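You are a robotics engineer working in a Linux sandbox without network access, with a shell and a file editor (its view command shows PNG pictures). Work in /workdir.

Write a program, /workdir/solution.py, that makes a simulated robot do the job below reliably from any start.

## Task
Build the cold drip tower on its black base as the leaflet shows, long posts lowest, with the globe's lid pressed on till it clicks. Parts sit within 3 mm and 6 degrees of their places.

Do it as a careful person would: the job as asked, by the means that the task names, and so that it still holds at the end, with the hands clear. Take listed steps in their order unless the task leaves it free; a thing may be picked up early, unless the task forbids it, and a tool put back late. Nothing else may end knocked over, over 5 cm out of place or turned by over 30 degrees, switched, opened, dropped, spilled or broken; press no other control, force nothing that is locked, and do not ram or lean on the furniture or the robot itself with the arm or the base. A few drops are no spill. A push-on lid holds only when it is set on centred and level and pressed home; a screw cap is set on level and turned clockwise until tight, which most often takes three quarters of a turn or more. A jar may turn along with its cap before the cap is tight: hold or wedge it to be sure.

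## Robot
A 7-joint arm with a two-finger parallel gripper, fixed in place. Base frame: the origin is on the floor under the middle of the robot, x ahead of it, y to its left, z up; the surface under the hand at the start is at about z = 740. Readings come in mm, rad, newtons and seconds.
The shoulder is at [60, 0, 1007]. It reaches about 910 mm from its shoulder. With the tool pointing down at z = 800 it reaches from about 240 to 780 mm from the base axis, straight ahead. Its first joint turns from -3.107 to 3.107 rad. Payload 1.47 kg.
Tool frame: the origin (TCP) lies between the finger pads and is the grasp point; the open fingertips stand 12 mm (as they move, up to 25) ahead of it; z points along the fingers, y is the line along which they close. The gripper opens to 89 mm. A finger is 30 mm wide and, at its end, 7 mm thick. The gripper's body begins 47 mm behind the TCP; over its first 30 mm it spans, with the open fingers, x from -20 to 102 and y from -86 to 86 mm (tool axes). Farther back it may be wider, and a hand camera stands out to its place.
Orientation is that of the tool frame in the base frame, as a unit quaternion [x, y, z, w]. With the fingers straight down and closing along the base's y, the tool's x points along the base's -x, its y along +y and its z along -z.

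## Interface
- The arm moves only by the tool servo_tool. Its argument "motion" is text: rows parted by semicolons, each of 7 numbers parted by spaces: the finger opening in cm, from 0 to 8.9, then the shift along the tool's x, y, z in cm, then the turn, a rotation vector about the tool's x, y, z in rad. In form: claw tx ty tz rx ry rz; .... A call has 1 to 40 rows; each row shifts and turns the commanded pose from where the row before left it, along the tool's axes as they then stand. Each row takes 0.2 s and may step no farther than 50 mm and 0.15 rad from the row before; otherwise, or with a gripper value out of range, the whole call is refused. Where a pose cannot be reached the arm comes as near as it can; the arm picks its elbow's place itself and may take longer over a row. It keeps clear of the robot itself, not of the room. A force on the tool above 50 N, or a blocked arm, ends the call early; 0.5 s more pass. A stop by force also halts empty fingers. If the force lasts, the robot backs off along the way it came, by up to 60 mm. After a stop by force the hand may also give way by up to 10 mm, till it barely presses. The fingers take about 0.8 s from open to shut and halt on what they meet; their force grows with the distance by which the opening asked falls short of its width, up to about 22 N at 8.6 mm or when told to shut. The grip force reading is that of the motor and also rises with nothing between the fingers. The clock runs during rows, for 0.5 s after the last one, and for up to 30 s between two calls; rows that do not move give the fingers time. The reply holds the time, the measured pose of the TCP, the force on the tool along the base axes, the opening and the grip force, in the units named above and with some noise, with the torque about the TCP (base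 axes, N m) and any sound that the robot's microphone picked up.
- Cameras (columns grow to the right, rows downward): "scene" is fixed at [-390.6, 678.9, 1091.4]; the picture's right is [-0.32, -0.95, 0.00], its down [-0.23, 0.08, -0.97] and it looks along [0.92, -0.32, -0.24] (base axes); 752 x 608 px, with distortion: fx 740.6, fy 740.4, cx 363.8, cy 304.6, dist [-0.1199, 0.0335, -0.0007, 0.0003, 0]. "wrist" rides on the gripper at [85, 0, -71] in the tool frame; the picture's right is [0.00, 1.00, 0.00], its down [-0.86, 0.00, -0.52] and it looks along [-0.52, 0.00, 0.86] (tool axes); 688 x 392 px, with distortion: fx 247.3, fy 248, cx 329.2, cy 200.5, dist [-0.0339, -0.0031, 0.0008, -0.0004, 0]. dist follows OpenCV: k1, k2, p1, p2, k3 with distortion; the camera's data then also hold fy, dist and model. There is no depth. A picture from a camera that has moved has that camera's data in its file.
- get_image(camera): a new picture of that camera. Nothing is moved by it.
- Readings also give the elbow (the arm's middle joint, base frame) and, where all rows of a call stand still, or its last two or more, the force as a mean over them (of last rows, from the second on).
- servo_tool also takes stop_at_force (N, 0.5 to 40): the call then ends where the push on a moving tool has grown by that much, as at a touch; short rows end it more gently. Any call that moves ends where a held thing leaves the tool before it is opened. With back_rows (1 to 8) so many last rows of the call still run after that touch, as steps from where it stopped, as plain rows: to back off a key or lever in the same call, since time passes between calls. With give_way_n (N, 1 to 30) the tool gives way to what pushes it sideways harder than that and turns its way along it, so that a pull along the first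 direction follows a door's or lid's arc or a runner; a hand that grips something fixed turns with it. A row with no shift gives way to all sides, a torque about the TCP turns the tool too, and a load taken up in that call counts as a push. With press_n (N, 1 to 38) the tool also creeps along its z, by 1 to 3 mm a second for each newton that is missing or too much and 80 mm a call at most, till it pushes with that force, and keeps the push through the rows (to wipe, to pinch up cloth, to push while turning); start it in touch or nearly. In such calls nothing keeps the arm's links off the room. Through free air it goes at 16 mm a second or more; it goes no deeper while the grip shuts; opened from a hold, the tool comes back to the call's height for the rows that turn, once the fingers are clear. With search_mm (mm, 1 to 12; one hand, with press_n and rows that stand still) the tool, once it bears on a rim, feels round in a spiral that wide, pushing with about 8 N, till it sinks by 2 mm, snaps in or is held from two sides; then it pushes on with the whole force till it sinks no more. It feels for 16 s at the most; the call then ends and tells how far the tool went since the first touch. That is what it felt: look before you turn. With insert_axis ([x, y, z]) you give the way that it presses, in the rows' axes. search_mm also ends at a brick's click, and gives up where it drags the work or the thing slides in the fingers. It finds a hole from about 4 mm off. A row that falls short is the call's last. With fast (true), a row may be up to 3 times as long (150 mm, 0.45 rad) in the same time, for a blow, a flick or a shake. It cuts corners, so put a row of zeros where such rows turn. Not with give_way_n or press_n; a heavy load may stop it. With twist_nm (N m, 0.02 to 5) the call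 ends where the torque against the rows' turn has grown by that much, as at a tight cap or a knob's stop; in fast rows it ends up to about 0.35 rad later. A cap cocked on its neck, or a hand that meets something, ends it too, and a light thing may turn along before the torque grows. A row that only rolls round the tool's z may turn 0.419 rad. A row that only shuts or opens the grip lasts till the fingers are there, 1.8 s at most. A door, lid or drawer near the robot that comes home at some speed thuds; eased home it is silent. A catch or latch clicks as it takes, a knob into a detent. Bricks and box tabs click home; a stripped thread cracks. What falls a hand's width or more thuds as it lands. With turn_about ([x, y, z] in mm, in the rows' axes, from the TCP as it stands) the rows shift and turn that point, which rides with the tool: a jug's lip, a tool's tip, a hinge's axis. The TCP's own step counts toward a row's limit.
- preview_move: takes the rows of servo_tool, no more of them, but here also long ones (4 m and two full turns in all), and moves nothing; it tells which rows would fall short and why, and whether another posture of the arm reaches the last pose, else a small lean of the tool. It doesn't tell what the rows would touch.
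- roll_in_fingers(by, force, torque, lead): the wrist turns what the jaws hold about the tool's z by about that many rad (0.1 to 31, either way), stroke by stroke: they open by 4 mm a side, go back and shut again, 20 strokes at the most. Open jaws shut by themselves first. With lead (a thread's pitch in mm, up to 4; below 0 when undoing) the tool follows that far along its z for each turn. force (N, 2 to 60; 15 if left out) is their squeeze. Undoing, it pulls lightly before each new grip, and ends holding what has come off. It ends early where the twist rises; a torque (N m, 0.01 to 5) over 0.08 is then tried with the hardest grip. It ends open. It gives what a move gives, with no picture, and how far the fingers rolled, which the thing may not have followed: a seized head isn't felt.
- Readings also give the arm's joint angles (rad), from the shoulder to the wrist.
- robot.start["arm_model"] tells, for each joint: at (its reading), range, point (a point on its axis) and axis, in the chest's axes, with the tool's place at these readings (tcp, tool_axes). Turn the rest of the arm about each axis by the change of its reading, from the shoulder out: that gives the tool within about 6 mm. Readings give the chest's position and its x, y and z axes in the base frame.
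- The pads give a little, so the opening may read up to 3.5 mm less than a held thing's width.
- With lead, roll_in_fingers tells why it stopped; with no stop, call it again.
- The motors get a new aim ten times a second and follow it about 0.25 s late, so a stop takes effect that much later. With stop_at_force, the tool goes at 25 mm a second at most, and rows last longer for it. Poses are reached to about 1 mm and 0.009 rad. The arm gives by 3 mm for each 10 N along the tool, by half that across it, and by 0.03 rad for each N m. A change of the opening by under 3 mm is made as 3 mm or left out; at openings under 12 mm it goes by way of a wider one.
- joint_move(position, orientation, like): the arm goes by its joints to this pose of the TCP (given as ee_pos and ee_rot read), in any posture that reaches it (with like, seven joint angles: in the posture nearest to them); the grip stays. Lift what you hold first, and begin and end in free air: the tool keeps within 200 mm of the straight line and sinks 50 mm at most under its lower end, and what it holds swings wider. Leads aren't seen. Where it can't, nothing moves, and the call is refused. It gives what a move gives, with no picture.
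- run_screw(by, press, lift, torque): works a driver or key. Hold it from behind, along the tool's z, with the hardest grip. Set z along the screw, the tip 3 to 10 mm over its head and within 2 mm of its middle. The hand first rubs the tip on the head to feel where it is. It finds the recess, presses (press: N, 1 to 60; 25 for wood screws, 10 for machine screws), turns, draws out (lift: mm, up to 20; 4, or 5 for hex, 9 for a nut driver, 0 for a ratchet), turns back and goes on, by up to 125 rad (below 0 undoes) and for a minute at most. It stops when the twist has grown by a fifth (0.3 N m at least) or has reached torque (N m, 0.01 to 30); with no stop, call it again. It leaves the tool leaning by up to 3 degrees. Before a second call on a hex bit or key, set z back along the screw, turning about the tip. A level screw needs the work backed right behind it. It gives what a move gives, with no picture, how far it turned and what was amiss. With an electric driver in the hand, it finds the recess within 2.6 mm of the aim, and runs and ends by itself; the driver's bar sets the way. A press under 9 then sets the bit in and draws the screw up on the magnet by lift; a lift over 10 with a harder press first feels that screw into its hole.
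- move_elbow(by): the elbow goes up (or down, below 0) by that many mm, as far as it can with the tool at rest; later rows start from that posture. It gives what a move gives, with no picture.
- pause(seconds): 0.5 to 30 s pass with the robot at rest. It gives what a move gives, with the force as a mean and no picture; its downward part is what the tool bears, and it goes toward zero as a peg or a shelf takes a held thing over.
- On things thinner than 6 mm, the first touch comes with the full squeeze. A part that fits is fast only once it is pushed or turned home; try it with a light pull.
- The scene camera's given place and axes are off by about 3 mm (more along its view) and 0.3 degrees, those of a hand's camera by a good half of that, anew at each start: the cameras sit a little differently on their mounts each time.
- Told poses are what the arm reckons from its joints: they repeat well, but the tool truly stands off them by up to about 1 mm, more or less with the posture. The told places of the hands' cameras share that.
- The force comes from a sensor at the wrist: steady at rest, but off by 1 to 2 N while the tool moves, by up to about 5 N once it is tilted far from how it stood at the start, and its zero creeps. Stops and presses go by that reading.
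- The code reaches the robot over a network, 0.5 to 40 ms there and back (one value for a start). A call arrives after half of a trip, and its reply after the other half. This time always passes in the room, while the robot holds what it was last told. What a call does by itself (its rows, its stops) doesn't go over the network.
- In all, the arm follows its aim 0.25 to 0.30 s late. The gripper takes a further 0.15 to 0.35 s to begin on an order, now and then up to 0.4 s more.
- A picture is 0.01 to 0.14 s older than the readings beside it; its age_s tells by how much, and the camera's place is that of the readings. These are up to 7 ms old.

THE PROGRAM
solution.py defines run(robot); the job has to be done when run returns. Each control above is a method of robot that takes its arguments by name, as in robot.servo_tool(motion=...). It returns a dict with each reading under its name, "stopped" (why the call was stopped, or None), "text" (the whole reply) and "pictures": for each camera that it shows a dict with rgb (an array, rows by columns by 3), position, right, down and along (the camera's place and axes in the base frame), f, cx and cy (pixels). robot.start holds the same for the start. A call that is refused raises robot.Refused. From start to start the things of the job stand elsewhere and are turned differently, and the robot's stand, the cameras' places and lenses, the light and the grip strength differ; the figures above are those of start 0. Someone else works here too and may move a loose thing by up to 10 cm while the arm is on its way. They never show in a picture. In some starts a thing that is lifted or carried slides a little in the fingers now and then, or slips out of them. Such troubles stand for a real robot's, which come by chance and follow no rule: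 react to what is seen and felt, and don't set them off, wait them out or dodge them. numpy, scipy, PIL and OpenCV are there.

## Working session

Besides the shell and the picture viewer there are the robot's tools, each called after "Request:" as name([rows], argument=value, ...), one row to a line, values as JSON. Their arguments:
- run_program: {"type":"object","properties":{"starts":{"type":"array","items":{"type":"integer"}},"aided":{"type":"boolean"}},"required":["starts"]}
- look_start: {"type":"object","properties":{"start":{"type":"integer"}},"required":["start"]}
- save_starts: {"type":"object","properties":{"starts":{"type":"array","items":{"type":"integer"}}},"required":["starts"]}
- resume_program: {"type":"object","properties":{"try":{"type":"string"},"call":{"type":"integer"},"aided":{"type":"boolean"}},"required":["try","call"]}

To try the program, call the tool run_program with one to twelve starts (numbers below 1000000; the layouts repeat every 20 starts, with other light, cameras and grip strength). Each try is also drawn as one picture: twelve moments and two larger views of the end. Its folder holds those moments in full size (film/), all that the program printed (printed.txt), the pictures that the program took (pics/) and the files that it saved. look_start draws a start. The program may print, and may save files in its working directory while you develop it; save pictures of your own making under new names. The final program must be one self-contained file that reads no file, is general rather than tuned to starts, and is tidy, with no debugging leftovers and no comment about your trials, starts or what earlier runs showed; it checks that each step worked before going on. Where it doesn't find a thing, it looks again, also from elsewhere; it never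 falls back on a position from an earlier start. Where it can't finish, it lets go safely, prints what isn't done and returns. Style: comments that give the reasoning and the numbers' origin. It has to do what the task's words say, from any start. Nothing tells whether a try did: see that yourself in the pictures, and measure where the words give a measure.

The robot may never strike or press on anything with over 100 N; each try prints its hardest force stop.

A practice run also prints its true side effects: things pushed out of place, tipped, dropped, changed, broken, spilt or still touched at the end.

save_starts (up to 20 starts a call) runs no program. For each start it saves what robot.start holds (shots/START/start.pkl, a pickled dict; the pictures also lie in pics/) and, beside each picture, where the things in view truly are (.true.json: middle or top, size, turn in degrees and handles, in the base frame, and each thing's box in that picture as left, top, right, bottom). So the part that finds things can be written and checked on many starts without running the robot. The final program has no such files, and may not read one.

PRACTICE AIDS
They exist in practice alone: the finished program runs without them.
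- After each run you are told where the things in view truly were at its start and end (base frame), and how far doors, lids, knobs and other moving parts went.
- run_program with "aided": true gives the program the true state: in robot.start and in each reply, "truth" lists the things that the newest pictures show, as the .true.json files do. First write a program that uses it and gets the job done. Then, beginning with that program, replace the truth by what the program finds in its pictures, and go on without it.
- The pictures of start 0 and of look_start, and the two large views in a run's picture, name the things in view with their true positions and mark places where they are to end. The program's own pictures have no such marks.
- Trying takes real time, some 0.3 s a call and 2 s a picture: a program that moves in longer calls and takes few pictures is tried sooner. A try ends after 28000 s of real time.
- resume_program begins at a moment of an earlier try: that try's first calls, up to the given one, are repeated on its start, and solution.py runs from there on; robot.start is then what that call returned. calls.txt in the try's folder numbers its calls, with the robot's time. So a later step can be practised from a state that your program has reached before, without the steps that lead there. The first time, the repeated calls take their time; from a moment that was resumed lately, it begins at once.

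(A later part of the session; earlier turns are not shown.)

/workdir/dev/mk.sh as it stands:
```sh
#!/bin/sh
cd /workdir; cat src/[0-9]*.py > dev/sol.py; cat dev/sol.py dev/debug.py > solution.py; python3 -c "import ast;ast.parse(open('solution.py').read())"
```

Request:
resume_program(try="024_start284", call=359, aided=true)

```text
start 284: the program ran to its end; ended at 975 s after 186 calls; force stops 0; side effects: none; picture: runs/039_start284/film.png
truly, at the start (base frame, mm): tower base middle [534.0, 232.0, 754.0], turned -60.0 degrees; small carafe middle [823.0, -110.0, 777.0], turned 65.0 degrees; long post middle [184.0, 475.0, 809.0], turned -45.0 degrees; long post middle [227.0, 517.0, 809.0], turned -45.0 degrees; long post middle [269.0, 559.0, 809.0], turned -45.0 degrees; tower plate middle [362.0, 338.0, 746.0], turned -47.0 degrees; short post middle [227.0, 432.0, 791.0], turned -45.0 degrees; short post middle [269.0, 475.0, 791.0], turned -45.0 degrees; short post middle [312.0, 517.0, 791.0], turned -45.0 degrees; tower plate middle [511.0, 553.0, 746.0], turned 7.0 degrees; grounds cylinder middle [623.0, 121.0, 783.0], turned -45.0 degrees; filter disc middle [864.0, 5.0, 757.0], turned 174.0 degrees; drip spreader middle [457.0, 107.0, 748.0], turned -138.0 degrees; water globe middle [607.0, 405.0, 788.0], turned -76.0 degrees; drip valve rod middle [782.0, -3.0, 794.0], turned -45.0 degrees; globe lid middle [530.0, 19.0, 749.0], turned 156.0 degrees
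truly, at the end (base frame, mm): tower base middle [534.0, 232.0, 754.0], turned -60.0 degrees; small carafe middle [534.0, 233.0, 793.0], turned 54.0 degrees; long post middle [582.0, 259.0, 815.0], turned -95.0 degrees; long post middle [487.0, 260.0, 815.0], turned -65.0 degrees; long post middle [534.0, 176.0, 815.0], turned -106.0 degrees; tower plate middle [535.0, 232.0, 940.0], turned -60.0 degrees; short post middle [487.0, 260.0, 905.0], turned -35.0 degrees; short post middle [583.0, 259.0, 905.0], turned -90.0 degrees; short post middle [535.0, 176.0, 905.0], turned -36.0 degrees; tower plate middle [534.0, 232.0, 858.0], turned -60.0 degrees; grounds cylinder middle [535.0, 231.0, 873.0], turned -67.0 degrees; filter disc middle [536.0, 232.0, 884.0], turned -165.0 degrees; drip spreader middle [535.0, 232.0, 912.0], turned -119.0 degrees; water globe middle [536.0, 232.0, 973.0], turned -66.0 degrees; drip valve rod middle [782.0, -3.0, 794.0], turned -45.0 degrees; globe lid middle [535.0, 232.0, 1024.0], turned -148.0 degrees
Setback: the lid did not go into its place
Setback: enough
Not done. Not on the tower: rod. The lid has not clicked.
```

```bash
cd /workdir/runs/039_start284; cut -c1-190 log.txt | grep -v touch; grep -c touch log.txt; grep touch log.txt | cut -c1-100 | awk 'NR<=14'
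```

```text
resumed 024_start284
  8 found lid score 0.67 at [525.7  85.5 749. ] ERR[0.7 0.5 0. ] tilt 180/180
  14 tower plate support 0.49 moved [ 0.4 -0.2  0. ] ERR[ 0.5  0.7 -0. ] tilt 0/0 yaw -0.3 TRIAL ERR[ 0.9  0.5 -0. ] tilt 0/0 yaw -0.3
  14 checked globe seated 0.58 astray 0.59 ERR[ 1.1  0.3 -0. ] tilt 0/0 TRIAL ERR[ 1.6 -0.4  0. ] tilt 1/0
14 plan lid cost 6.31 polar [469.3   0.2 767.    0.9  -0.4   1.2] opening 71.70 aside [297.7 228.3 764.7] cam [-0.4 -0.7 -1.4] t 707.10 cpu 20.67
  16 seen lid there 0.66 ERR[ 0.4  0.6 -0.1] tilt 179/180
  21 gripped lid  F[ 0.4 -0.8 -0.3] w51.6
  23 hold lid slide 0.00 swing 0.00 there 0.49 ERR[ 0.1  1.  -0.2] tilt 180/180 TRIAL ERR[ 0.1  1.  -0.2] tilt 180/180
  27 hold lid slide -2.00 swing 0.00 there 0.60 ERR[ 0.3 -0.2 -0.8] tilt 84/83 TRIAL ERR[ 0.3 -0.2 -0.8] tilt 84/83
  41 found lid score 0.61 at [287.3 234.  766.3] ERR[ 1.3 -0.   0.3] tilt 90/90
41 plan lid cost 4.48 polar [326.9   0.9 775.2  -0.7   0.    1.5] opening 71.70 aside None cam [ 0.6 -0.7 -1.4] t 787.20 cpu 22.73
  43 seen lid there 0.83 ERR[1.4 0.1 0.4] tilt 90/90
  46 gripped lid  F[-0.6  0.5 -0.3] w50.8
  48 hold lid slide 2.00 swing 0.00 there 0.59 ERR[ 0.5 -1.3  1. ] tilt 90/90 TRIAL ERR[ 0.5 -1.3  1. ] tilt 90/90
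  50 hold lid slide -10.00 swing 0.00 there 0.35 ERR[-1.2 -2.4 -5.2] tilt 0/5 TRIAL ERR[-1.1 -2.4  4.8] tilt 0/5
  50 tower plate support 0.80 moved [0.3 0.1 0. ] ERR[ 0.9  0.5 -0. ] tilt 0/0 yaw -0.3 TRIAL ERR[ 1.2  0.6 -0. ] tilt 0/0 yaw -0.3
!! Setback: the lid did not go into its place
  83 hold lid slide -2.00 swing 0.00 there 0.47 ERR[-1.4 -1.9  5.2] tilt 0/5 TRIAL ERR[-1.  -1.4  5.4] tilt 0/5
  83 tower plate support 0.81 moved [-0.7  0.1  0. ] ERR[ 1.2  0.6 -0. ] tilt 0/0 yaw -0.3 TRIAL ERR[ 0.5  0.8 -0. ] tilt 0/0 yaw -0.2
  185 checked lid seated 0.65 astray 0.66 ERR[ 0.6  0.8 -0. ] tilt 0/0 TRIAL ERR[0.6 1.8 3.6] tilt 3/0
!! Setback: enough
!! Not done. Not on the tower: rod. The lid has not clicked.
real time 591 cpu 24
29
  30 touch lid left [-1.1  0.6 -0.9] F[ 0.7 -0.1 -0.3] w51.6
  52 touch lid left [ 0.3 -0.2 11. ] F[-0.2 -0.8  0.3] w50.8
  58 touch lid left [ 0.  -0.1 10. ] F[-0.3 -0.6  0.6] w50.8
  63 touch lid left [ 0.4  0.1 10.7] F[-0.2 -0.4  0.5] w50.8
  66 touch lid left [ 0.1 -0.1 10.7] F[ 0.2 -0.5  0.3] w50.8
  72 touch lid left [ 0.5 -0.1 10.1] F[ 0.  -0.6  0.4] w50.8
  75 touch lid left [ 0.2  0.1 10.8] F[-0.3 -0.5  0.6] w50.8
  80 touch lid left [ 0.5  0.7 10.6] F[ 0.  -0.6  0.3] w50.8
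  87 touch lid left [ 0.1 -0.2 10. ] F[-0.3 -0.7  0.3] w50.8
  93 touch lid left [0.1 0.4 9.9] F[-0.3 -0.8  0.3] w50.8
  99 touch lid left [-0.5 -0.4 10.4] F[ 0.1 -0.9  0.3] w50.8
  105 touch lid left [ 0.7 -0.3 10.5] F[-0.2 -0.4 -0.4] w50.8
  111 touch lid left [ 0.5 -0.6 10. ] F[ 0.  -0.6  0.3] w50.8
  117 touch lid left [ 0.5  0.1 10.9] F[ 0.1 -0.7  0.4] w50.8
```

View /workdir/runs/039_start284/film.png

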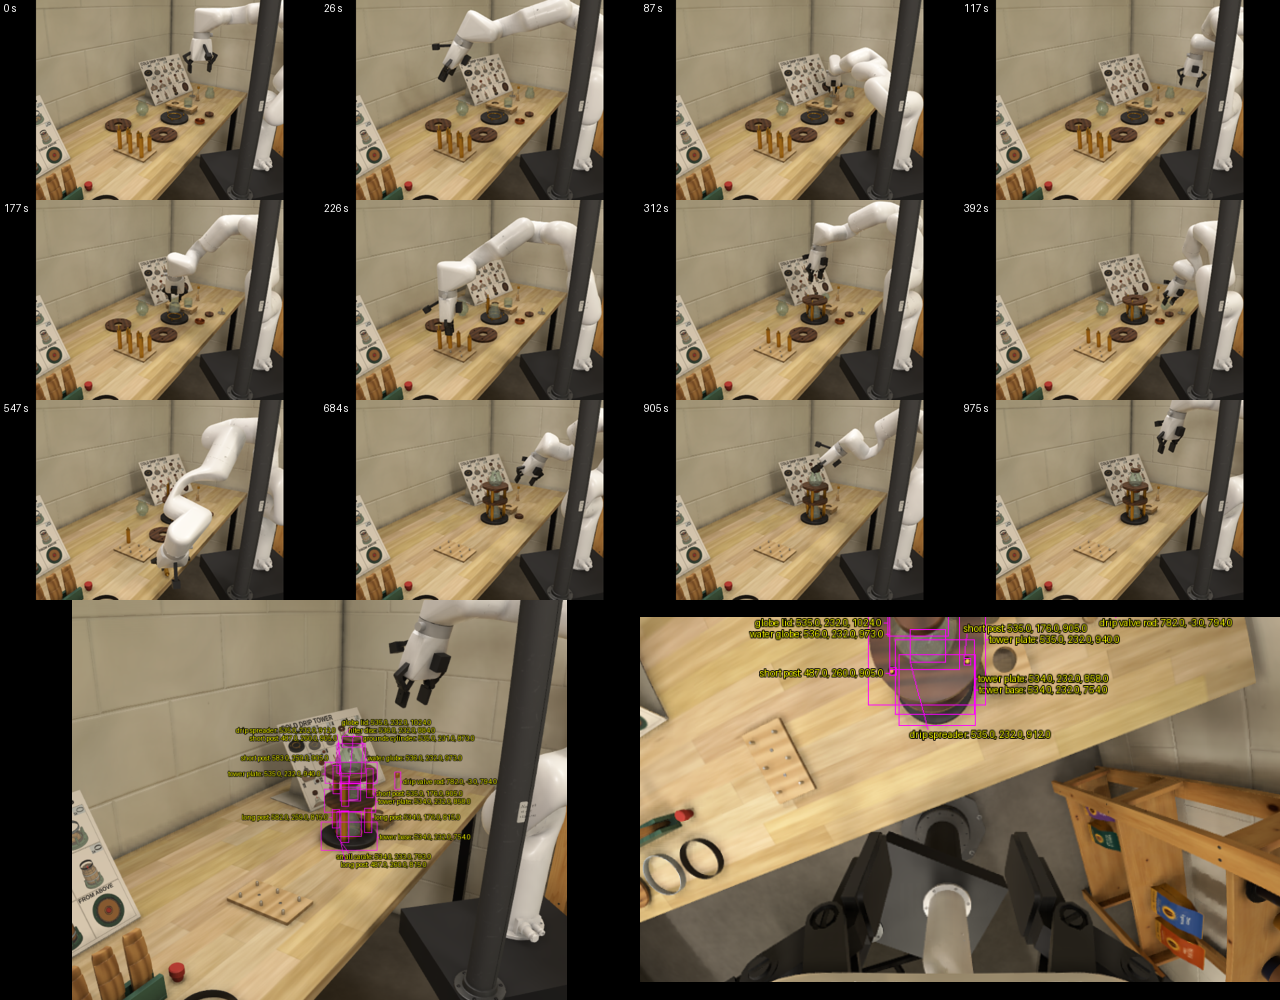

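```bash
cd /workdir; sh dev/mk.sh; python3 dev/lint.py dev/sol.py | grep -v "unused local"
```

```text
unused globals []
unused methods []
unread attrs set()
long [2035]
```

Request:
run_program(starts=[302,311,1025,1026,1046,1055,1062,1066,1078,1027,1095,1032], aided=true)

```text
start 302: the program ran to its end; ended at 569 s after 300 calls; force stops 0; side effects: none; picture: runs/040_start302/film.png
truly, at the start (base frame, mm): tower base middle [492.0, 409.0, 754.0], turned -57.0 degrees; small carafe middle [805.0, 229.0, 777.0], turned -110.0 degrees; long post middle [149.0, 581.0, 809.0], turned -45.0 degrees; long post middle [192.0, 623.0, 809.0], turned -45.0 degrees; long post middle [234.0, 665.0, 809.0], turned -45.0 degrees; tower plate middle [268.0, 332.0, 746.0], turned 150.0 degrees; short post middle [192.0, 538.0, 791.0], turned -45.0 degrees; short post middle [234.0, 581.0, 791.0], turned -45.0 degrees; short post middle [276.0, 623.0, 791.0], turned -45.0 degrees; tower plate middle [420.0, 625.0, 746.0], turned -39.0 degrees; grounds cylinder middle [572.0, 23.0, 777.0], turned 97.0 degrees; filter disc middle [395.0, 234.0, 757.0], turned -120.0 degrees; drip spreader middle [710.0, 37.0, 748.0], turned 88.0 degrees; water globe middle [658.0, 160.0, 788.0], turned 97.0 degrees; drip valve rod middle [746.0, 103.0, 794.0], turned -45.0 degrees; globe lid middle [496.0, 110.0, 749.0], turned -124.0 degrees
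truly, at the end (base frame, mm): tower base middle [492.0, 409.0, 754.0], turned -57.0 degrees; small carafe middle [492.0, 409.0, 793.0], turned -47.0 degrees; long post middle [538.0, 439.0, 815.0], turned -82.0 degrees; long post middle [443.0, 434.0, 815.0], turned -72.0 degrees; long post middle [495.0, 354.0, 816.0], turned -122.0 degrees; tower plate middle [492.0, 409.0, 940.0], turned -177.0 degrees; short post middle [495.0, 353.0, 905.0], turned -52.0 degrees; short post middle [539.0, 439.0, 905.0], turned -72.0 degrees; short post middle [443.0, 435.0, 905.0], turned -122.0 degrees; tower plate middle [492.0, 409.0, 858.0], turned -177.0 degrees; grounds cylinder middle [491.0, 408.0, 873.0], turned 148.0 degrees; filter disc middle [491.0, 409.0, 884.0], turned -108.0 degrees; drip spreader middle [492.0, 409.0, 912.0], turned 141.0 degrees; water globe middle [492.0, 409.0, 973.0], turned 130.0 degrees; drip valve rod middle [492.0, 410.0, 1001.0], turned -12.0 degrees; globe lid middle [492.0, 409.0, 1024.0], turned -154.0 degrees
Setback: the lid was not where it had been seen
The tower is built.

start 311: the program ran to its end; ended at 795 s after 404 calls; force stops 0; side effects: none; picture: runs/040_start311/film.png
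truly, at the start (base frame, mm): tower base middle [376.0, 337.0, 754.0], turned 9.0 degrees; small carafe middle [585.0, 159.0, 777.0], turned 145.0 degrees; long post middle [114.0, 616.0, 809.0], turned -45.0 degrees; long post middle [156.0, 658.0, 809.0], turned -45.0 degrees; long post middle [199.0, 701.0, 809.0], turned -45.0 degrees; tower plate middle [215.0, 475.0, 746.0], turned -37.0 degrees; short post middle [156.0, 573.0, 791.0], turned -45.0 degrees; short post middle [199.0, 616.0, 791.0], turned -45.0 degrees; short post middle [241.0, 658.0, 791.0], turned -45.0 degrees; tower plate middle [494.0, 570.0, 746.0], turned 133.0 degrees; grounds cylinder middle [715.0, 261.0, 777.0], turned -17.0 degrees; filter disc middle [590.0, 388.0, 757.0], turned 5.0 degrees; drip spreader middle [715.0, 14.0, 748.0], turned -168.0 degrees; water globe middle [484.0, 505.0, 800.0], turned 86.0 degrees; drip valve rod middle [711.0, 138.0, 794.0], turned -45.0 degrees; globe lid middle [413.0, 150.0, 749.0], turned 145.0 degrees
truly, at the end (base frame, mm): tower base middle [376.0, 337.0, 754.0], turned 9.0 degrees; small carafe middle [375.0, 337.0, 793.0], turned 164.0 degrees; long post middle [368.0, 391.0, 815.0], turned -67.0 degrees; long post middle [333.0, 302.0, 815.0], turned -54.0 degrees; long post middle [427.0, 316.0, 816.0], turned -116.0 degrees; tower plate middle [376.0, 337.0, 940.0], turned -111.0 degrees; short post middle [368.0, 392.0, 905.0], turned -46.0 degrees; short post middle [332.0, 302.0, 905.0], turned -76.0 degrees; short post middle [428.0, 316.0, 905.0], turned -113.0 degrees; tower plate middle [376.0, 337.0, 858.0], turned 128.0 degrees; grounds cylinder middle [376.0, 336.0, 873.0], turned 11.0 degrees; filter disc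 middle [376.0, 337.0, 884.0], turned -74.0 degrees; drip spreader middle [375.0, 337.0, 912.0], turned -119.0 degrees; water globe middle [376.0, 337.0, 973.0], turned 87.0 degrees; drip valve rod middle [375.0, 337.0, 1000.0], turned -26.0 degrees; globe lid middle [376.0, 337.0, 1023.0], turned -161.0 degrees
Setback: the disc did not go into its place
Setback: the disc did not go into its place
Setback: the fingers shut to 0 mm at the lid
Setback: the rod slipped out of the fingers while lifting it
Setback: the rod slipped out of the fingers while lifting it
The tower is built.

start 1025: the program ran to its end; ended at 732 s after 408 calls; force stops 0; side effects: none; picture: runs/040_start1025/film.png
truly, at the start (base frame, mm): tower base middle [565.0, 12.0, 754.0], turned 18.0 degrees; small carafe middle [425.0, -195.0, 777.0], turned -15.0 degrees; long post middle [416.0, 455.0, 809.0], turned -90.0 degrees; long post middle [476.0, 455.0, 809.0], turned -90.0 degrees; long post middle [536.0, 455.0, 809.0], turned -90.0 degrees; tower plate middle [433.0, 224.0, 746.0], turned -75.0 degrees; short post middle [416.0, 395.0, 791.0], turned -90.0 degrees; short post middle [476.0, 395.0, 791.0], turned -90.0 degrees; short post middle [536.0, 395.0, 791.0], turned -90.0 degrees; tower plate middle [667.0, 252.0, 746.0], turned -39.0 degrees; grounds cylinder middle [386.0, -297.0, 777.0], turned 41.0 degrees; filter disc middle [415.0, -44.0, 757.0], turned 44.0 degrees; drip spreader middle [605.0, -396.0, 748.0], turned -35.0 degrees; water globe middle [550.0, 209.0, 788.0], turned -119.0 degrees; drip valve rod middle [500.0, -305.0, 794.0], turned -90.0 degrees; globe lid middle [367.0, 40.0, 749.0], turned 174.0 degrees
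truly, at the end (base frame, mm): tower base middle [565.0, 12.0, 754.0], turned 18.0 degrees; small carafe middle [566.0, 13.0, 793.0], turned 56.0 degrees; long post middle [548.0, 65.0, 815.0], turned -132.0 degrees; long post middle [528.0, -29.0, 815.0], turned -162.0 degrees; long post middle [619.0, 1.0, 815.0], turned -129.0 degrees; tower plate middle [565.0, 12.0, 940.0], turned -102.0 degrees; short post middle [619.0, 1.0, 905.0], turned -142.0 degrees; short post middle [548.0, 65.0, 905.0], turned 179.0 degrees; short post middle [528.0, -29.0, 905.0], turned -101.0 degrees; tower plate middle [566.0, 12.0, 858.0], turned -102.0 degrees; grounds cylinder middle [566.0, 12.0, 873.0], turned 84.0 degrees; filter disc middle [567.0, 12.0, 884.0], turned 92.0 degrees; drip spreader middle [566.0, 13.0, 912.0], turned -17.0 degrees; water globe middle [565.0, 12.0, 973.0], turned -143.0 degrees; drip valve rod middle [565.0, 13.0, 1000.0], turned -51.0 degrees; globe lid middle [565.0, 12.0, 1023.0], turned 153.0 degrees
Setback: the carafe slipped out of the fingers while on the way
Setback: the hand met something at the plate
Setback: the globe did not go into its place
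Setback: the rod slipped out of the fingers while lifting it
The tower is built.

start 1026: the program ran to its end; ended at 517 s after 285 calls; force stops 0; side effects: none; picture: runs/040_start1026/film.png
truly, at the start (base frame, mm): tower base middle [526.0, -2.0, 754.0], turned -94.0 degrees; small carafe middle [589.0, -257.0, 777.0], turned 106.0 degrees; long post middle [466.0, 405.0, 809.0], turned -90.0 degrees; long post middle [526.0, 405.0, 809.0], turned -90.0 degrees; long post middle [586.0, 405.0, 809.0], turned -90.0 degrees; tower plate middle [456.0, 218.0, 746.0], turned -72.0 degrees; short post middle [466.0, 345.0, 791.0], turned -90.0 degrees; short post middle [526.0, 345.0, 791.0], turned -90.0 degrees; short post middle [586.0, 345.0, 791.0], turned -90.0 degrees; tower plate middle [725.0, 179.0, 746.0], turned -17.0 degrees; grounds cylinder middle [665.0, -49.0, 777.0], turned -94.0 degrees; filter disc middle [481.0, -336.0, 757.0], turned -127.0 degrees; drip spreader middle [650.0, -434.0, 748.0], turned 100.0 degrees; water globe middle [349.0, -165.0, 788.0], turned -37.0 degrees; drip valve rod middle [550.0, -355.0, 794.0], turned -90.0 degrees; globe lid middle [376.0, -16.0, 749.0], turned 27.0 degrees
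truly, at the end (base frame, mm): tower base middle [526.0, -2.0, 754.0], turned -94.0 degrees; small carafe middle [527.0, -2.0, 793.0], turned 132.0 degrees; long post middle [581.0, -6.0, 815.0], turned -134.0 degrees; long post middle [502.0, 48.0, 815.0], turned -124.0 degrees; long post middle [495.0, -47.0, 816.0], turned -141.0 degrees; tower plate middle [526.0, -1.0, 940.0], turned 146.0 degrees; short post middle [581.0, -6.0, 905.0], turned -135.0 degrees; short post middle [502.0, 49.0, 905.0], turned -175.0 degrees; short post middle [495.0, -47.0, 905.0], turned -85.0 degrees; tower plate middle [526.0, -2.0, 858.0], turned -95.0 degrees; grounds cylinder middle [527.0, -2.0, 873.0], turned -92.0 degrees; filter disc middle [528.0, -2.0, 884.0], turned -92.0 degrees; drip spreader middle [527.0, -1.0, 912.0], turned 126.0 degrees; water globe middle [526.0, -2.0, 973.0], turned -13.0 degrees; drip valve rod middle [527.0, -2.0, 1000.0], turned -55.0 degrees; globe lid middle [526.0, -2.0, 1023.0], turned 62.0 degrees
The tower is built.

start 1046: the program ran to its end; ended at 794 s after 470 calls; force stops 0; side effects: none; picture: runs/040_start1046/film.png
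truly, at the start (base frame, mm): tower base middle [526.0, -2.0, 754.0], turned -94.0 degrees; small carafe middle [589.0, -257.0, 777.0], turned 106.0 degrees; long post middle [466.0, 405.0, 809.0], turned -90.0 degrees; long post middle [526.0, 405.0, 809.0], turned -90.0 degrees; long post middle [586.0, 405.0, 809.0], turned -90.0 degrees; tower plate middle [456.0, 218.0, 746.0], turned -72.0 degrees; short post middle [466.0, 345.0, 791.0], turned -90.0 degrees; short post middle [526.0, 345.0, 791.0], turned -90.0 degrees; short post middle [586.0, 345.0, 791.0], turned -90.0 degrees; tower plate middle [725.0, 179.0, 746.0], turned -17.0 degrees; grounds cylinder middle [665.0, -49.0, 777.0], turned -94.0 degrees; filter disc middle [481.0, -336.0, 757.0], turned -127.0 degrees; drip spreader middle [650.0, -433.0, 748.0], turned 100.0 degrees; water globe middle [349.0, -165.0, 788.0], turned -37.0 degrees; drip valve rod middle [550.0, -355.0, 794.0], turned -90.0 degrees; globe lid middle [376.0, -16.0, 749.0], turned 27.0 degrees
truly, at the end (base frame, mm): tower base middle [526.0, -2.0, 754.0], turned -94.0 degrees; small carafe middle [526.0, -2.0, 793.0], turned 132.0 degrees; long post middle [581.0, -6.0, 815.0], turned -134.0 degrees; long post middle [502.0, 49.0, 815.0], turned -124.0 degrees; long post middle [495.0, -47.0, 815.0], turned -144.0 degrees; tower plate middle [526.0, -1.0, 940.0], turned 146.0 degrees; short post middle [582.0, -6.0, 905.0], turned -134.0 degrees; short post middle [503.0, 49.0, 905.0], turned -174.0 degrees; short post middle [495.0, -47.0, 905.0], turned -85.0 degrees; tower plate middle [526.0, -2.0, 858.0], turned -94.0 degrees; grounds cylinder middle [527.0, -1.0, 873.0], turned -98.0 degrees; filter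 disc middle [528.0, -1.0, 884.0], turned -91.0 degrees; drip spreader middle [526.0, -1.0, 912.0], turned 126.0 degrees; water globe middle [526.0, -2.0, 973.0], turned -8.0 degrees; drip valve rod middle [527.0, -1.0, 1001.0], turned -55.0 degrees; globe lid middle [526.0, -1.0, 1024.0], turned 63.0 degrees
Setback: the globe did not go into its place
Setback: the globe did not go into its place
The tower is built.

start 1055: the program ran to its end; ended at 660 s after 328 calls; force stops 0; side effects: none; picture: runs/040_start1055/film.png
truly, at the start (base frame, mm): tower base middle [469.0, 47.0, 754.0], turned -5.0 degrees; small carafe middle [511.0, -223.0, 777.0], turned -35.0 degrees; long post middle [416.0, 455.0, 809.0], turned -90.0 degrees; long post middle [476.0, 455.0, 809.0], turned -90.0 degrees; long post middle [536.0, 455.0, 809.0], turned -90.0 degrees; tower plate middle [435.0, 265.0, 746.0], turned 98.0 degrees; short post middle [416.0, 395.0, 791.0], turned -90.0 degrees; short post middle [476.0, 395.0, 791.0], turned -90.0 degrees; short post middle [536.0, 395.0, 791.0], turned -90.0 degrees; tower plate middle [641.0, 254.0, 746.0], turned 98.0 degrees; grounds cylinder middle [311.0, 51.0, 777.0], turned -79.0 degrees; filter disc middle [352.0, -101.0, 757.0], turned 143.0 degrees; drip spreader middle [624.0, -319.0, 748.0], turned 85.0 degrees; water globe middle [633.0, -19.0, 788.0], turned -29.0 degrees; drip valve rod middle [500.0, -305.0, 794.0], turned -90.0 degrees; globe lid middle [659.0, -188.0, 749.0], turned -170.0 degrees
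truly, at the end (base frame, mm): tower base middle [469.0, 47.0, 754.0], turned -5.0 degrees; small carafe middle [470.0, 48.0, 793.0], turned -2.0 degrees; long post middle [474.0, 103.0, 815.0], turned -147.0 degrees; long post middle [419.0, 24.0, 816.0], turned -116.0 degrees; long post middle [515.0, 16.0, 816.0], turned -124.0 degrees; tower plate middle [470.0, 48.0, 940.0], turned 115.0 degrees; short post middle [474.0, 103.0, 905.0], turned -76.0 degrees; short post middle [419.0, 24.0, 905.0], turned -125.0 degrees; short post middle [515.0, 16.0, 905.0], turned -145.0 degrees; tower plate middle [470.0, 48.0, 858.0], turned 115.0 degrees; grounds cylinder middle [470.0, 48.0, 873.0], turned 37.0 degrees; filter disc middle [471.0, 48.0, 884.0], turned 168.0 degrees; drip spreader middle [469.0, 48.0, 912.0], turned 118.0 degrees; water globe middle [470.0, 48.0, 973.0], turned -24.0 degrees; drip valve rod middle [469.0, 49.0, 1000.0], turned -55.0 degrees; globe lid middle [470.0, 48.0, 1023.0], turned -127.0 degrees
Setback: the long post slipped out of the fingers while on the way
Setback: the cylinder was not where it had been seen
The tower is built.

start 1062: the program ran to its end; ended at 671 s after 370 calls; force stops 0; side effects: none; picture: runs/040_start1062/film.png
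truly, at the start (base frame, mm): tower base middle [492.0, 409.0, 754.0], turned -57.0 degrees; small carafe middle [805.0, 229.0, 777.0], turned -110.0 degrees; long post middle [149.0, 581.0, 809.0], turned -45.0 degrees; long post middle [192.0, 623.0, 809.0], turned -45.0 degrees; long post middle [234.0, 665.0, 809.0], turned -45.0 degrees; tower plate middle [268.0, 332.0, 746.0], turned 150.0 degrees; short post middle [192.0, 538.0, 791.0], turned -45.0 degrees; short post middle [234.0, 581.0, 791.0], turned -45.0 degrees; short post middle [276.0, 623.0, 791.0], turned -45.0 degrees; tower plate middle [420.0, 625.0, 746.0], turned -39.0 degrees; grounds cylinder middle [572.0, 23.0, 777.0], turned 97.0 degrees; filter disc middle [395.0, 234.0, 757.0], turned -120.0 degrees; drip spreader middle [710.0, 37.0, 748.0], turned 88.0 degrees; water globe middle [658.0, 160.0, 788.0], turned 97.0 degrees; globe lid middle [496.0, 110.0, 749.0], turned -124.0 degrees
truly, at the end (base frame, mm): tower base middle [492.0, 409.0, 754.0], turned -57.0 degrees; small carafe middle [492.0, 409.0, 793.0], turned -47.0 degrees; long post middle [538.0, 439.0, 815.0], turned -82.0 degrees; long post middle [443.0, 434.0, 815.0], turned -72.0 degrees; long post middle [494.0, 354.0, 815.0], turned -122.0 degrees; tower plate middle [492.0, 410.0, 940.0], turned -177.0 degrees; short post middle [494.0, 354.0, 905.0], turned -62.0 degrees; short post middle [538.0, 439.0, 905.0], turned -72.0 degrees; short post middle [442.0, 435.0, 905.0], turned -122.0 degrees; tower plate middle [492.0, 409.0, 858.0], turned -177.0 degrees; grounds cylinder middle [492.0, 410.0, 873.0], turned 143.0 degrees; filter disc middle [492.0, 411.0, 884.0], turned -118.0 degrees; drip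 spreader middle [492.0, 410.0, 912.0], turned 141.0 degrees; water globe middle [492.0, 410.0, 973.0], turned 133.0 degrees; drip valve rod middle [491.0, 411.0, 1000.0], turned -12.0 degrees; globe lid middle [492.0, 410.0, 1023.0], turned -151.0 degrees
Setback: the plate slipped out of the fingers while lifting it
Setback: the globe did not go into its place
The tower is built.

start 1066: the program ran to its end; ended at 547 s after 293 calls; force stops 0; side effects: none; picture: runs/040_start1066/film.png
truly, at the start (base frame, mm): tower base middle [526.0, -2.0, 754.0], turned -94.0 degrees; small carafe middle [589.0, -257.0, 777.0], turned 106.0 degrees; long post middle [466.0, 405.0, 809.0], turned -90.0 degrees; long post middle [526.0, 405.0, 809.0], turned -90.0 degrees; long post middle [586.0, 405.0, 809.0], turned -90.0 degrees; tower plate middle [456.0, 218.0, 746.0], turned -72.0 degrees; short post middle [466.0, 345.0, 791.0], turned -90.0 degrees; short post middle [526.0, 345.0, 791.0], turned -90.0 degrees; short post middle [586.0, 345.0, 791.0], turned -90.0 degrees; tower plate middle [725.0, 179.0, 746.0], turned -17.0 degrees; grounds cylinder middle [665.0, -49.0, 777.0], turned -94.0 degrees; filter disc middle [481.0, -336.0, 757.0], turned -127.0 degrees; drip spreader middle [650.0, -434.0, 748.0], turned 100.0 degrees; water globe middle [349.0, -165.0, 788.0], turned -37.0 degrees; drip valve rod middle [550.0, -355.0, 794.0], turned -90.0 degrees; globe lid middle [376.0, -16.0, 749.0], turned 27.0 degrees
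truly, at the end (base frame, mm): tower base middle [526.0, -2.0, 754.0], turned -94.0 degrees; small carafe middle [526.0, -2.0, 793.0], turned 132.0 degrees; long post middle [581.0, -6.0, 815.0], turned -135.0 degrees; long post middle [502.0, 48.0, 815.0], turned -124.0 degrees; long post middle [495.0, -47.0, 815.0], turned -144.0 degrees; tower plate middle [527.0, -2.0, 940.0], turned 146.0 degrees; short post middle [582.0, -6.0, 905.0], turned -134.0 degrees; short post middle [503.0, 48.0, 905.0], turned -174.0 degrees; short post middle [495.0, -47.0, 905.0], turned -84.0 degrees; tower plate middle [526.0, -2.0, 858.0], turned -95.0 degrees; grounds cylinder middle [526.0, -1.0, 873.0], turned -98.0 degrees; filter disc middle [527.0, -1.0, 884.0], turned -92.0 degrees; drip spreader middle [526.0, -2.0, 912.0], turned 126.0 degrees; water globe middle [527.0, -1.0, 973.0], turned -12.0 degrees; drip valve rod middle [526.0, -1.0, 1000.0], turned -55.0 degrees; globe lid middle [527.0, -1.0, 1023.0], turned 62.0 degrees
The tower is built.

start 1078: the program ran to its end; ended at 614 s after 324 calls; force stops 0; side effects: none; picture: runs/040_start1078/film.png
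truly, at the start (base frame, mm): tower base middle [608.0, 215.0, 754.0], turned 80.0 degrees; small carafe middle [760.0, -18.0, 777.0], turned 138.0 degrees; long post middle [255.0, 404.0, 809.0], turned -45.0 degrees; long post middle [298.0, 446.0, 809.0], turned -45.0 degrees; long post middle [340.0, 489.0, 809.0], turned -45.0 degrees; tower plate middle [423.0, 321.0, 746.0], turned -131.0 degrees; short post middle [298.0, 361.0, 791.0], turned -45.0 degrees; short post middle [340.0, 404.0, 791.0], turned -45.0 degrees; short post middle [382.0, 446.0, 791.0], turned -45.0 degrees; tower plate middle [565.0, 503.0, 746.0], turned 36.0 degrees; grounds cylinder middle [907.0, -163.0, 777.0], turned 30.0 degrees; filter disc middle [703.0, -136.0, 757.0], turned 105.0 degrees; drip spreader middle [651.0, -206.0, 748.0], turned -170.0 degrees; water globe middle [757.0, 114.0, 801.0], turned -45.0 degrees; drip valve rod middle [852.0, -74.0, 794.0], turned -45.0 degrees; globe lid middle [481.0, 112.0, 749.0], turned -172.0 degrees
truly, at the end (base frame, mm): tower base middle [608.0, 215.0, 754.0], turned 80.0 degrees; small carafe middle [609.0, 216.0, 793.0], turned 149.0 degrees; long post middle [644.0, 258.0, 816.0], turned -85.0 degrees; long post middle [554.0, 225.0, 815.0], turned -85.0 degrees; long post middle [627.0, 163.0, 815.0], turned -84.0 degrees; tower plate middle [609.0, 215.0, 940.0], turned -160.0 degrees; short post middle [628.0, 163.0, 905.0], turned -155.0 degrees; short post middle [644.0, 258.0, 905.0], turned -75.0 degrees; short post middle [554.0, 225.0, 905.0], turned -85.0 degrees; tower plate middle [608.0, 215.0, 858.0], turned -40.0 degrees; grounds cylinder middle [609.0, 215.0, 873.0], turned 71.0 degrees; filter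 disc middle [610.0, 215.0, 884.0], turned 125.0 degrees; drip spreader middle [609.0, 216.0, 912.0], turned -140.0 degrees; water globe middle [609.0, 216.0, 973.0], turned -66.0 degrees; drip valve rod middle [610.0, 216.0, 1000.0], turned -14.0 degrees; globe lid middle [609.0, 216.0, 1023.0], turned -103.0 degrees
Setback: the short post was not where it had been seen
The tower is built.

start 1027: the program ran to its end; ended at 661 s after 367 calls; force stops 0; side effects: none; picture: runs/040_start1027/film.png
truly, at the start (base frame, mm): tower base middle [553.0, 434.0, 754.0], turned -6.0 degrees; small carafe middle [665.0, 192.0, 777.0], turned 22.0 degrees; long post middle [184.0, 616.0, 809.0], turned -45.0 degrees; long post middle [227.0, 658.0, 809.0], turned -45.0 degrees; long post middle [269.0, 701.0, 809.0], turned -45.0 degrees; tower plate middle [260.0, 451.0, 746.0], turned -43.0 degrees; short post middle [227.0, 574.0, 791.0], turned -45.0 degrees; short post middle [269.0, 616.0, 791.0], turned -45.0 degrees; short post middle [312.0, 658.0, 791.0], turned -45.0 degrees; tower plate middle [401.0, 601.0, 746.0], turned 41.0 degrees; grounds cylinder middle [372.0, 370.0, 777.0], turned -137.0 degrees; filter disc middle [824.0, 180.0, 757.0], turned 95.0 degrees; drip spreader middle [510.0, 186.0, 748.0], turned 84.0 degrees; water globe middle [687.0, 326.0, 801.0], turned -45.0 degrees; drip valve rod middle [781.0, 138.0, 794.0], turned -45.0 degrees; globe lid middle [581.0, 107.0, 749.0], turned -73.0 degrees
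truly, at the end (base frame, mm): tower base middle [553.0, 434.0, 754.0], turned -6.0 degrees; small carafe middle [554.0, 433.0, 793.0], turned 36.0 degrees; long post middle [559.0, 489.0, 816.0], turned -81.0 degrees; long post middle [503.0, 412.0, 815.0], turned -51.0 degrees; long post middle [598.0, 402.0, 815.0], turned -111.0 degrees; tower plate middle [554.0, 435.0, 940.0], turned -6.0 degrees; short post middle [599.0, 402.0, 905.0], turned -81.0 degrees; short post middle [559.0, 490.0, 905.0], turned -60.0 degrees; short post middle [504.0, 412.0, 905.0], turned -81.0 degrees; tower plate middle [554.0, 434.0, 858.0], turned -6.0 degrees; grounds cylinder middle [554.0, 434.0, 873.0], turned -142.0 degrees; filter disc middle [554.0, 434.0, 884.0], turned 159.0 degrees; drip spreader middle [554.0, 433.0, 912.0], turned 64.0 degrees; water globe middle [554.0, 434.0, 973.0], turned -29.0 degrees; drip valve rod middle [554.0, 435.0, 1000.0], turned -30.0 degrees; globe lid middle [554.0, 434.0, 1023.0], turned 14.0 degrees
The tower is built.

start 1095: the program ran to its end; ended at 510 s after 275 calls; force stops 0; side effects: none; picture: runs/040_start1095/film.png
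truly, at the start (base frame, mm): tower base middle [469.0, 47.0, 754.0], turned -5.0 degrees; small carafe middle [511.0, -223.0, 777.0], turned -35.0 degrees; long post middle [416.0, 455.0, 809.0], turned -90.0 degrees; long post middle [476.0, 455.0, 809.0], turned -90.0 degrees; long post middle [536.0, 455.0, 809.0], turned -90.0 degrees; tower plate middle [435.0, 265.0, 746.0], turned 98.0 degrees; short post middle [416.0, 395.0, 791.0], turned -90.0 degrees; short post middle [476.0, 395.0, 791.0], turned -90.0 degrees; short post middle [536.0, 395.0, 791.0], turned -90.0 degrees; tower plate middle [641.0, 254.0, 746.0], turned 98.0 degrees; grounds cylinder middle [311.0, 51.0, 777.0], turned -79.0 degrees; filter disc middle [352.0, -101.0, 757.0], turned 143.0 degrees; drip spreader middle [624.0, -319.0, 748.0], turned 85.0 degrees; water globe middle [633.0, -19.0, 788.0], turned -29.0 degrees; drip valve rod middle [500.0, -305.0, 794.0], turned -90.0 degrees; globe lid middle [659.0, -188.0, 749.0], turned -170.0 degrees
truly, at the end (base frame, mm): tower base middle [469.0, 47.0, 754.0], turned -5.0 degrees; small carafe middle [469.0, 48.0, 793.0], turned 0.0 degrees; long post middle [474.0, 103.0, 815.0], turned -135.0 degrees; long post middle [419.0, 24.0, 815.0], turned -115.0 degrees; long post middle [515.0, 16.0, 816.0], turned -125.0 degrees; tower plate middle [470.0, 47.0, 940.0], turned 115.0 degrees; short post middle [474.0, 102.0, 905.0], turned -75.0 degrees; short post middle [419.0, 24.0, 905.0], turned -125.0 degrees; short post middle [515.0, 16.0, 905.0], turned -145.0 degrees; tower plate middle [469.0, 48.0, 858.0], turned 115.0 degrees; grounds cylinder middle [470.0, 48.0, 873.0], turned -114.0 degrees; filter disc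 middle [471.0, 48.0, 884.0], turned 168.0 degrees; drip spreader middle [470.0, 48.0, 912.0], turned 120.0 degrees; water globe middle [470.0, 47.0, 973.0], turned -24.0 degrees; drip valve rod middle [470.0, 48.0, 1000.0], turned -52.0 degrees; globe lid middle [470.0, 47.0, 1023.0], turned -126.0 degrees
The tower is built.

start 1032: the program ran to its end; ended at 650 s after 344 calls; force stops 0; side effects: none; picture: runs/040_start1032/film.png
truly, at the start (base frame, mm): tower base middle [420.0, 305.0, 754.0], turned 158.0 degrees; small carafe middle [535.0, 162.0, 777.0], turned -55.0 degrees; long post middle [149.0, 581.0, 809.0], turned -45.0 degrees; long post middle [192.0, 623.0, 809.0], turned -45.0 degrees; long post middle [234.0, 665.0, 809.0], turned -45.0 degrees; tower plate middle [300.0, 479.0, 746.0], turned 142.0 degrees; short post middle [192.0, 538.0, 791.0], turned -45.0 degrees; short post middle [234.0, 581.0, 791.0], turned -45.0 degrees; short post middle [276.0, 623.0, 791.0], turned -45.0 degrees; tower plate middle [511.0, 580.0, 746.0], turned -64.0 degrees; grounds cylinder middle [806.0, 20.0, 777.0], turned -77.0 degrees; filter disc middle [652.0, -10.0, 757.0], turned -146.0 degrees; drip spreader middle [625.0, 87.0, 748.0], turned -37.0 degrees; water globe middle [629.0, 82.0, 790.0], turned -141.0 degrees; drip valve rod middle [746.0, 103.0, 794.0], turned -45.0 degrees; globe lid middle [562.0, 19.0, 749.0], turned 138.0 degrees
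truly, at the end (base frame, mm): tower base middle [420.0, 305.0, 754.0], turned 158.0 degrees; small carafe middle [421.0, 304.0, 793.0], turned -38.0 degrees; long post middle [475.0, 313.0, 815.0], turned -86.0 degrees; long post middle [386.0, 348.0, 815.0], turned -87.0 degrees; long post middle [400.0, 253.0, 815.0], turned -107.0 degrees; tower plate middle [420.0, 305.0, 940.0], turned 159.0 degrees; short post middle [476.0, 313.0, 905.0], turned -97.0 degrees; short post middle [386.0, 349.0, 905.0], turned -7.0 degrees; short post middle [401.0, 253.0, 905.0], turned -67.0 degrees; tower plate middle [420.0, 305.0, 858.0], turned -82.0 degrees; grounds cylinder middle [420.0, 306.0, 873.0], turned -39.0 degrees; filter disc middle [421.0, 306.0, 884.0], turned -118.0 degrees; drip spreader middle [421.0, 307.0, 912.0], turned 11.0 degrees; water globe middle [420.0, 305.0, 973.0], turned -100.0 degrees; drip valve rod middle [420.0, 304.0, 1000.0], turned -17.0 degrees; globe lid middle [420.0, 305.0, 1023.0], turned 176.0 degrees
Setback: the fingers shut to 10 mm at the spreader
The tower is built.
```

```bash
cd /workdir/runs; for r in 1046 1025 1062; do echo == $r; awk '/plan globe/{p=1} /plan lid/{p=0} p' 040_start$r/log.txt | cut -c1-150 | awk '/touch/{n++; if(n<=9||0) print; next} {n=0; print}' | head -48; done
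```

```text
== 1046
234 plan globe cost 0.40 polar [332.9  -0.5 842.4   0.    0.   -0. ] opening 67.30 aside None cam [-0.7  0.6  1.6] t 424.90 cpu 40.90
  236 seen globe there 0.64 ERR[1.  0.1 0. ] tilt 0/0
  239 gripped globe  F[-0.2  0.3  0.3] w47.5
  241 hold globe slide 0.00 swing 0.00 there 0.72 ERR[ 1.   0.1 -0.2] tilt 0/0 TRIAL ERR[ 1.   0.1 -0.2] tilt 0/0
  243 hold globe slide 0.00 swing 0.00 there 0.58 ERR[1.3 0.5 0.2] tilt 0/0 TRIAL ERR[1.3 0.5 0.2] tilt 0/0
  243 tower plate support 0.50 moved [-0.1  0.1  0. ] ERR[ 1.  -0.1  0. ] tilt 0/0 yaw -0.4 TRIAL ERR[0.9 0.  0. ] tilt 0/0 yaw -0.4
  248 touch globe left [-0.2 -0.4 11.1] F[ 0.5  0.3 -0.1] w47.5
  253 touch globe left [ 0.8 -0.4 11.1] F[ 0.5  0.4 -0.2] w47.5
  259 touch globe left [-0.2 -0.  10.8] F[0.4 0.4 0.2] w47.5
  265 touch globe left [ 0.7 -0.4 11. ] F[0.3 0.5 0.2] w47.5
  270 touch globe left [ 0.6 -0.5 10.9] F[0.7 0.  0.1] w47.5
  274 touch globe left [ 0.4 -0.1 11.1] F[0.5 0.6 0.4] w47.5
  279 touch globe left [-0.2  0.2 11.2] F[ 0.2 -0.1  0.3] w47.5
!! Setback: the globe did not go into its place
  282 hold globe slide 0.00 swing 0.00 there 0.58 ERR[2.2 0.2 0.1] tilt 0/2 TRIAL ERR[2.2 0.2 0.5] tilt 0/2
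  282 tower plate support 0.50 moved [-0.3  0.1  0. ] ERR[0.9 0.  0. ] tilt 0/0 yaw -0.4 TRIAL ERR[0.7 0.1 0. ] tilt 0/0 yaw -0.4
  285 touch globe left [ 0.3  0.  11.5] F[ 0.7 -0.3  0.4] w47.5
  291 touch globe left [-0.1 -0.4 11.8] F[0.  0.3 0.1] w47.5
  295 touch globe left [ 0.   0.  11.4] F[0.6 0.3 0. ] w47.5
  299 touch globe left [ 0.2 -0.1 11.7] F[0.2 0.5 0.2] w47.5
  305 touch globe left [ 0.1 -0.2 11.9] F[0.3 0.  0.1] w47.5
  311 touch globe left [ 0.7 -0.2 11.5] F[0.2 0.1 0. ] w47.5
  317 touch globe left [ 0.  -0.5 11.6] F[0.1 0.1 0.3] w47.5
  323 touch globe left [ 0.6 -0.3 11.8] F[0.5 0.5 0.4] w47.5
  329 touch globe left [ 0.2 -0.6 12.2] F[0.5 0.3 0.4] w47.5
!! Setback: the globe did not go into its place
  402 hold globe slide 0.00 swing -3.00 there 0.59 ERR[ 3.4 -0.5  0.2] tilt 0/5 TRIAL ERR[ 0.8  0.2 -0.4] tilt 3/5
  404 touch globe left [-0.1 -0.5  0.2] F[ 0.3 -0.2 -0.1] w47.2
  414 found globe score 0.63 at [ 616.4 -154.4  801. ] ERR[0.4 0.6 0. ] tilt 0/0
414 plan globe cost 0.40 polar [577.4  -0.3 855.4   0.    0.   -0.1] opening 67.30 aside None cam [-0.7  0.6  1.6] t 690.20 cpu 47.99
  416 seen globe there 0.57 ERR[0.4 0.2 0. ] tilt 0/0
  419 gripped globe  F[ 0.2  0.  -0.3] w48.1
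  421 hold globe slide 0.00 swing 0.00 there 0.63 ERR[1.4 0.1 0.2] tilt 0/0 TRIAL ERR[1.4 0.1 0.2] tilt 0/0
  423 hold globe slide 0.00 swing 0.00 there 0.59 ERR[ 1.1  0.7 -0.4] tilt 0/0 TRIAL ERR[ 1.1  0.7 -0.4] tilt 0/0
  423 tower plate support 0.50 moved [ 0.  -0.1  0. ] ERR[ 0.7  0.1 -0. ] tilt 0/0 yaw -0.4 TRIAL ERR[ 0.7 -0.  -0. ] tilt 0/0 yaw -0.4
  428 touch globe left [-0.3  0.4 -0. ] F[0.4 0.3 0.1] w48.1
  431 checked globe seated 0.49 astray 0.56 ERR[0.6 0.1 0. ] tilt 0/0 TRIAL ERR[-3.8  0.2 -3. ] tilt 2/0
== 1025
271 plan globe cost 0.40 polar [532.9   0.4 842.4   0.    0.   -0.1] opening 67.30 aside None cam [ 0.1 -1.8  1.3] t 504.50 cpu 56.24
  273 seen globe there 0.64 ERR[-0.3  0.6  0. ] tilt 0/0
  276 gripped globe  F[0.2 0.1 0. ] w47.3
  278 hold globe slide 0.00 swing 0.00 there 0.69 ERR[-0.1  0.5 -0.5] tilt 0/0 TRIAL ERR[-0.1  0.5 -0.5] tilt 0/0
  280 hold globe slide 0.00 swing 0.00 there 0.52 ERR[0.5 0.3 5.8] tilt 0/0 TRIAL ERR[0.5 0.3 5.8] tilt 0/0
  280 tower plate support 0.49 moved [0.5 0.1 0. ] ERR[-0.2  0.7  0. ] tilt 0/0 yaw 0.4 TRIAL ERR[0.4 0.8 0. ] tilt 0/0 yaw 0.5
  285 touch globe left [ 0.4 -0.1  6.2] F[0.7 0.5 0.7] w46.8
  286 touch globe left [ 0.6 -0.3  6.1] F[-0.1  0.1  1. ] w46.8
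!! Setback: the globe did not go into its place
  289 hold globe slide 6.00 swing 0.00 there 0.55 ERR[0.2 0.4 6.1] tilt 0/0 TRIAL ERR[-0.9  0.4 -0.4] tilt 1/0
  289 tower plate support 0.48 moved [0.3 0.1 0. ] ERR[0.4 0.8 0. ] tilt 0/0 yaw -0.5 TRIAL ERR[0.7 0.9 0. ] tilt 0/0 yaw -0.5
  292 touch globe left [ 0.8 -0.3 10.8] F[0.3 0.3 0.4] w46.8
  297 touch globe left [ 0.2  0.5 10.6] F[-0.2  0.   0.4] w46.8
  302 touch globe left [ 0.7 -0.1 11.2] F[-0.2  0.5  0.4] w46.8
  305 touch globe left [ 0.3  0.2 10.5] F[-0.1  0.2  0.7] w46.8
  311 touch globe left [ 0.7  0.5 10.9] F[0.  0.3 0.4] w46.8
  314 touch globe left [ 0.1  0.2 10.7] F[0.  0.1 0.3] w46.8
  318 touch globe left [-0.   0.2 11. ] F[-0.1  0.3  0.7] w46.8
  321 touch globe left [ 0.4 -0.1  9.2] F[ 0.1  0.5 -0.8] w46.8
  325 touch globe left [ 0.4 -0.2 10.5] F[-0.1  0.2  0.6] w46.8
  346 checked globe seated 0.45 astray 0.52 ERR[0.5 0.8 0. ] tilt 0/0 TRIAL ERR[-3.4  0.7 -2.8] tilt 2/0
== 1062
237 plan globe cost 0.48 polar [618.1   0.3 842.4  -0.   -0.1  -0.1] opening 67.30 aside None cam [ 1.6  0.4 -2.3] t 456.60 cpu 45.10
  239 seen globe there 0.63 ERR[-0.6  0.5  0. ] tilt 0/0
  245 gripped globe  F[-0.5 -0.8 -0.3] w47.1
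  247 hold globe slide 0.00 swing 0.00 there 0.61 ERR[-0.4  0.4 -0.1] tilt 0/1 TRIAL ERR[-0.4  0.4 -0.1] tilt 0/1
  249 hold globe slide 0.00 swing 0.00 there 0.49 ERR[-1.  -0.2  3.9] tilt 0/0 TRIAL ERR[-1.  -0.2  3.9] tilt 0/0
  249 tower plate support 0.53 moved [-0.4 -0.1  0. ] ERR[0.2 0.1 0. ] tilt 0/0 yaw -0.1 TRIAL ERR[-0.1  0.   0. ] tilt 0/0 yaw -0.1
  251 touch globe left [ 0.5  0.3 14.8] F[-0.5 -0.5  0.1] w46.8
  257 touch globe left [ 0.5  0.2 10.4] F[-0.4 -0.3  0. ] w46.8
  263 touch globe left [ 0.3  0.7 21.7] F[-0.2 -0.4  0.1] w46.8
  267 touch globe left [-0.4  0.4 10.4] F[-0.2 -0.1  0.2] w46.8
  268 touch globe left [-1.1 -0.3 10.4] F[-0.4 -0.3  0.6] w46.8
!! Setback: the globe did not go into its place
  271 hold globe slide 10.00 swing 0.00 there 0.49 ERR[-0.4 -0.7 10.2] tilt 0/0 TRIAL ERR[-1.2 -1.6 -1. ] tilt 1/0
  271 tower plate support 0.52 moved [-0.3  0.   0. ] ERR[-0.1  0.   0. ] tilt 0/0 yaw -0.1 TRIAL ERR[-0.4  0.   0. ] tilt 0/0 yaw -0.1
  273 touch globe left [ 0.6  0.2 10.4] F[-0.4 -0.7 -0.1] w46.8
  276 touch globe left [ 0.4  0.5 10.1] F[-0.1 -0.7 -0.6] w46.8
  282 touch globe left [-0.2  0.1 10.6] F[-0.4 -0.3  0. ] w46.8
  286 touch globe left [ 0.2  0.4 10.3] F[-0.2 -0.9  0.2] w46.8
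  292 touch globe left [-0.5  0.4 10.4] F[ 0.  -0.6  0.2] w46.8
  298 touch globe left [-0.2  0.2 10.3] F[-0.1 -0.5  0.4] w46.8
  301 touch globe left [ 0.1  0.2 10.3] F[-0.6 -0.7  0.1] w46.8
  305 touch globe left [0.4 0.4 9.7] F[-0.2 -0.9  0.1] w46.8
  311 touch globe left [ 0.4 -0.4 10. ] F[ 0.  -0.5 -0.1] w46.8
  329 checked globe seated 0.51 astray 0.53 ERR[-0.6  0.5 -0. ] tilt 0/0 TRIAL ERR[-0.6  1.2 -1. ] tilt 1/0
```

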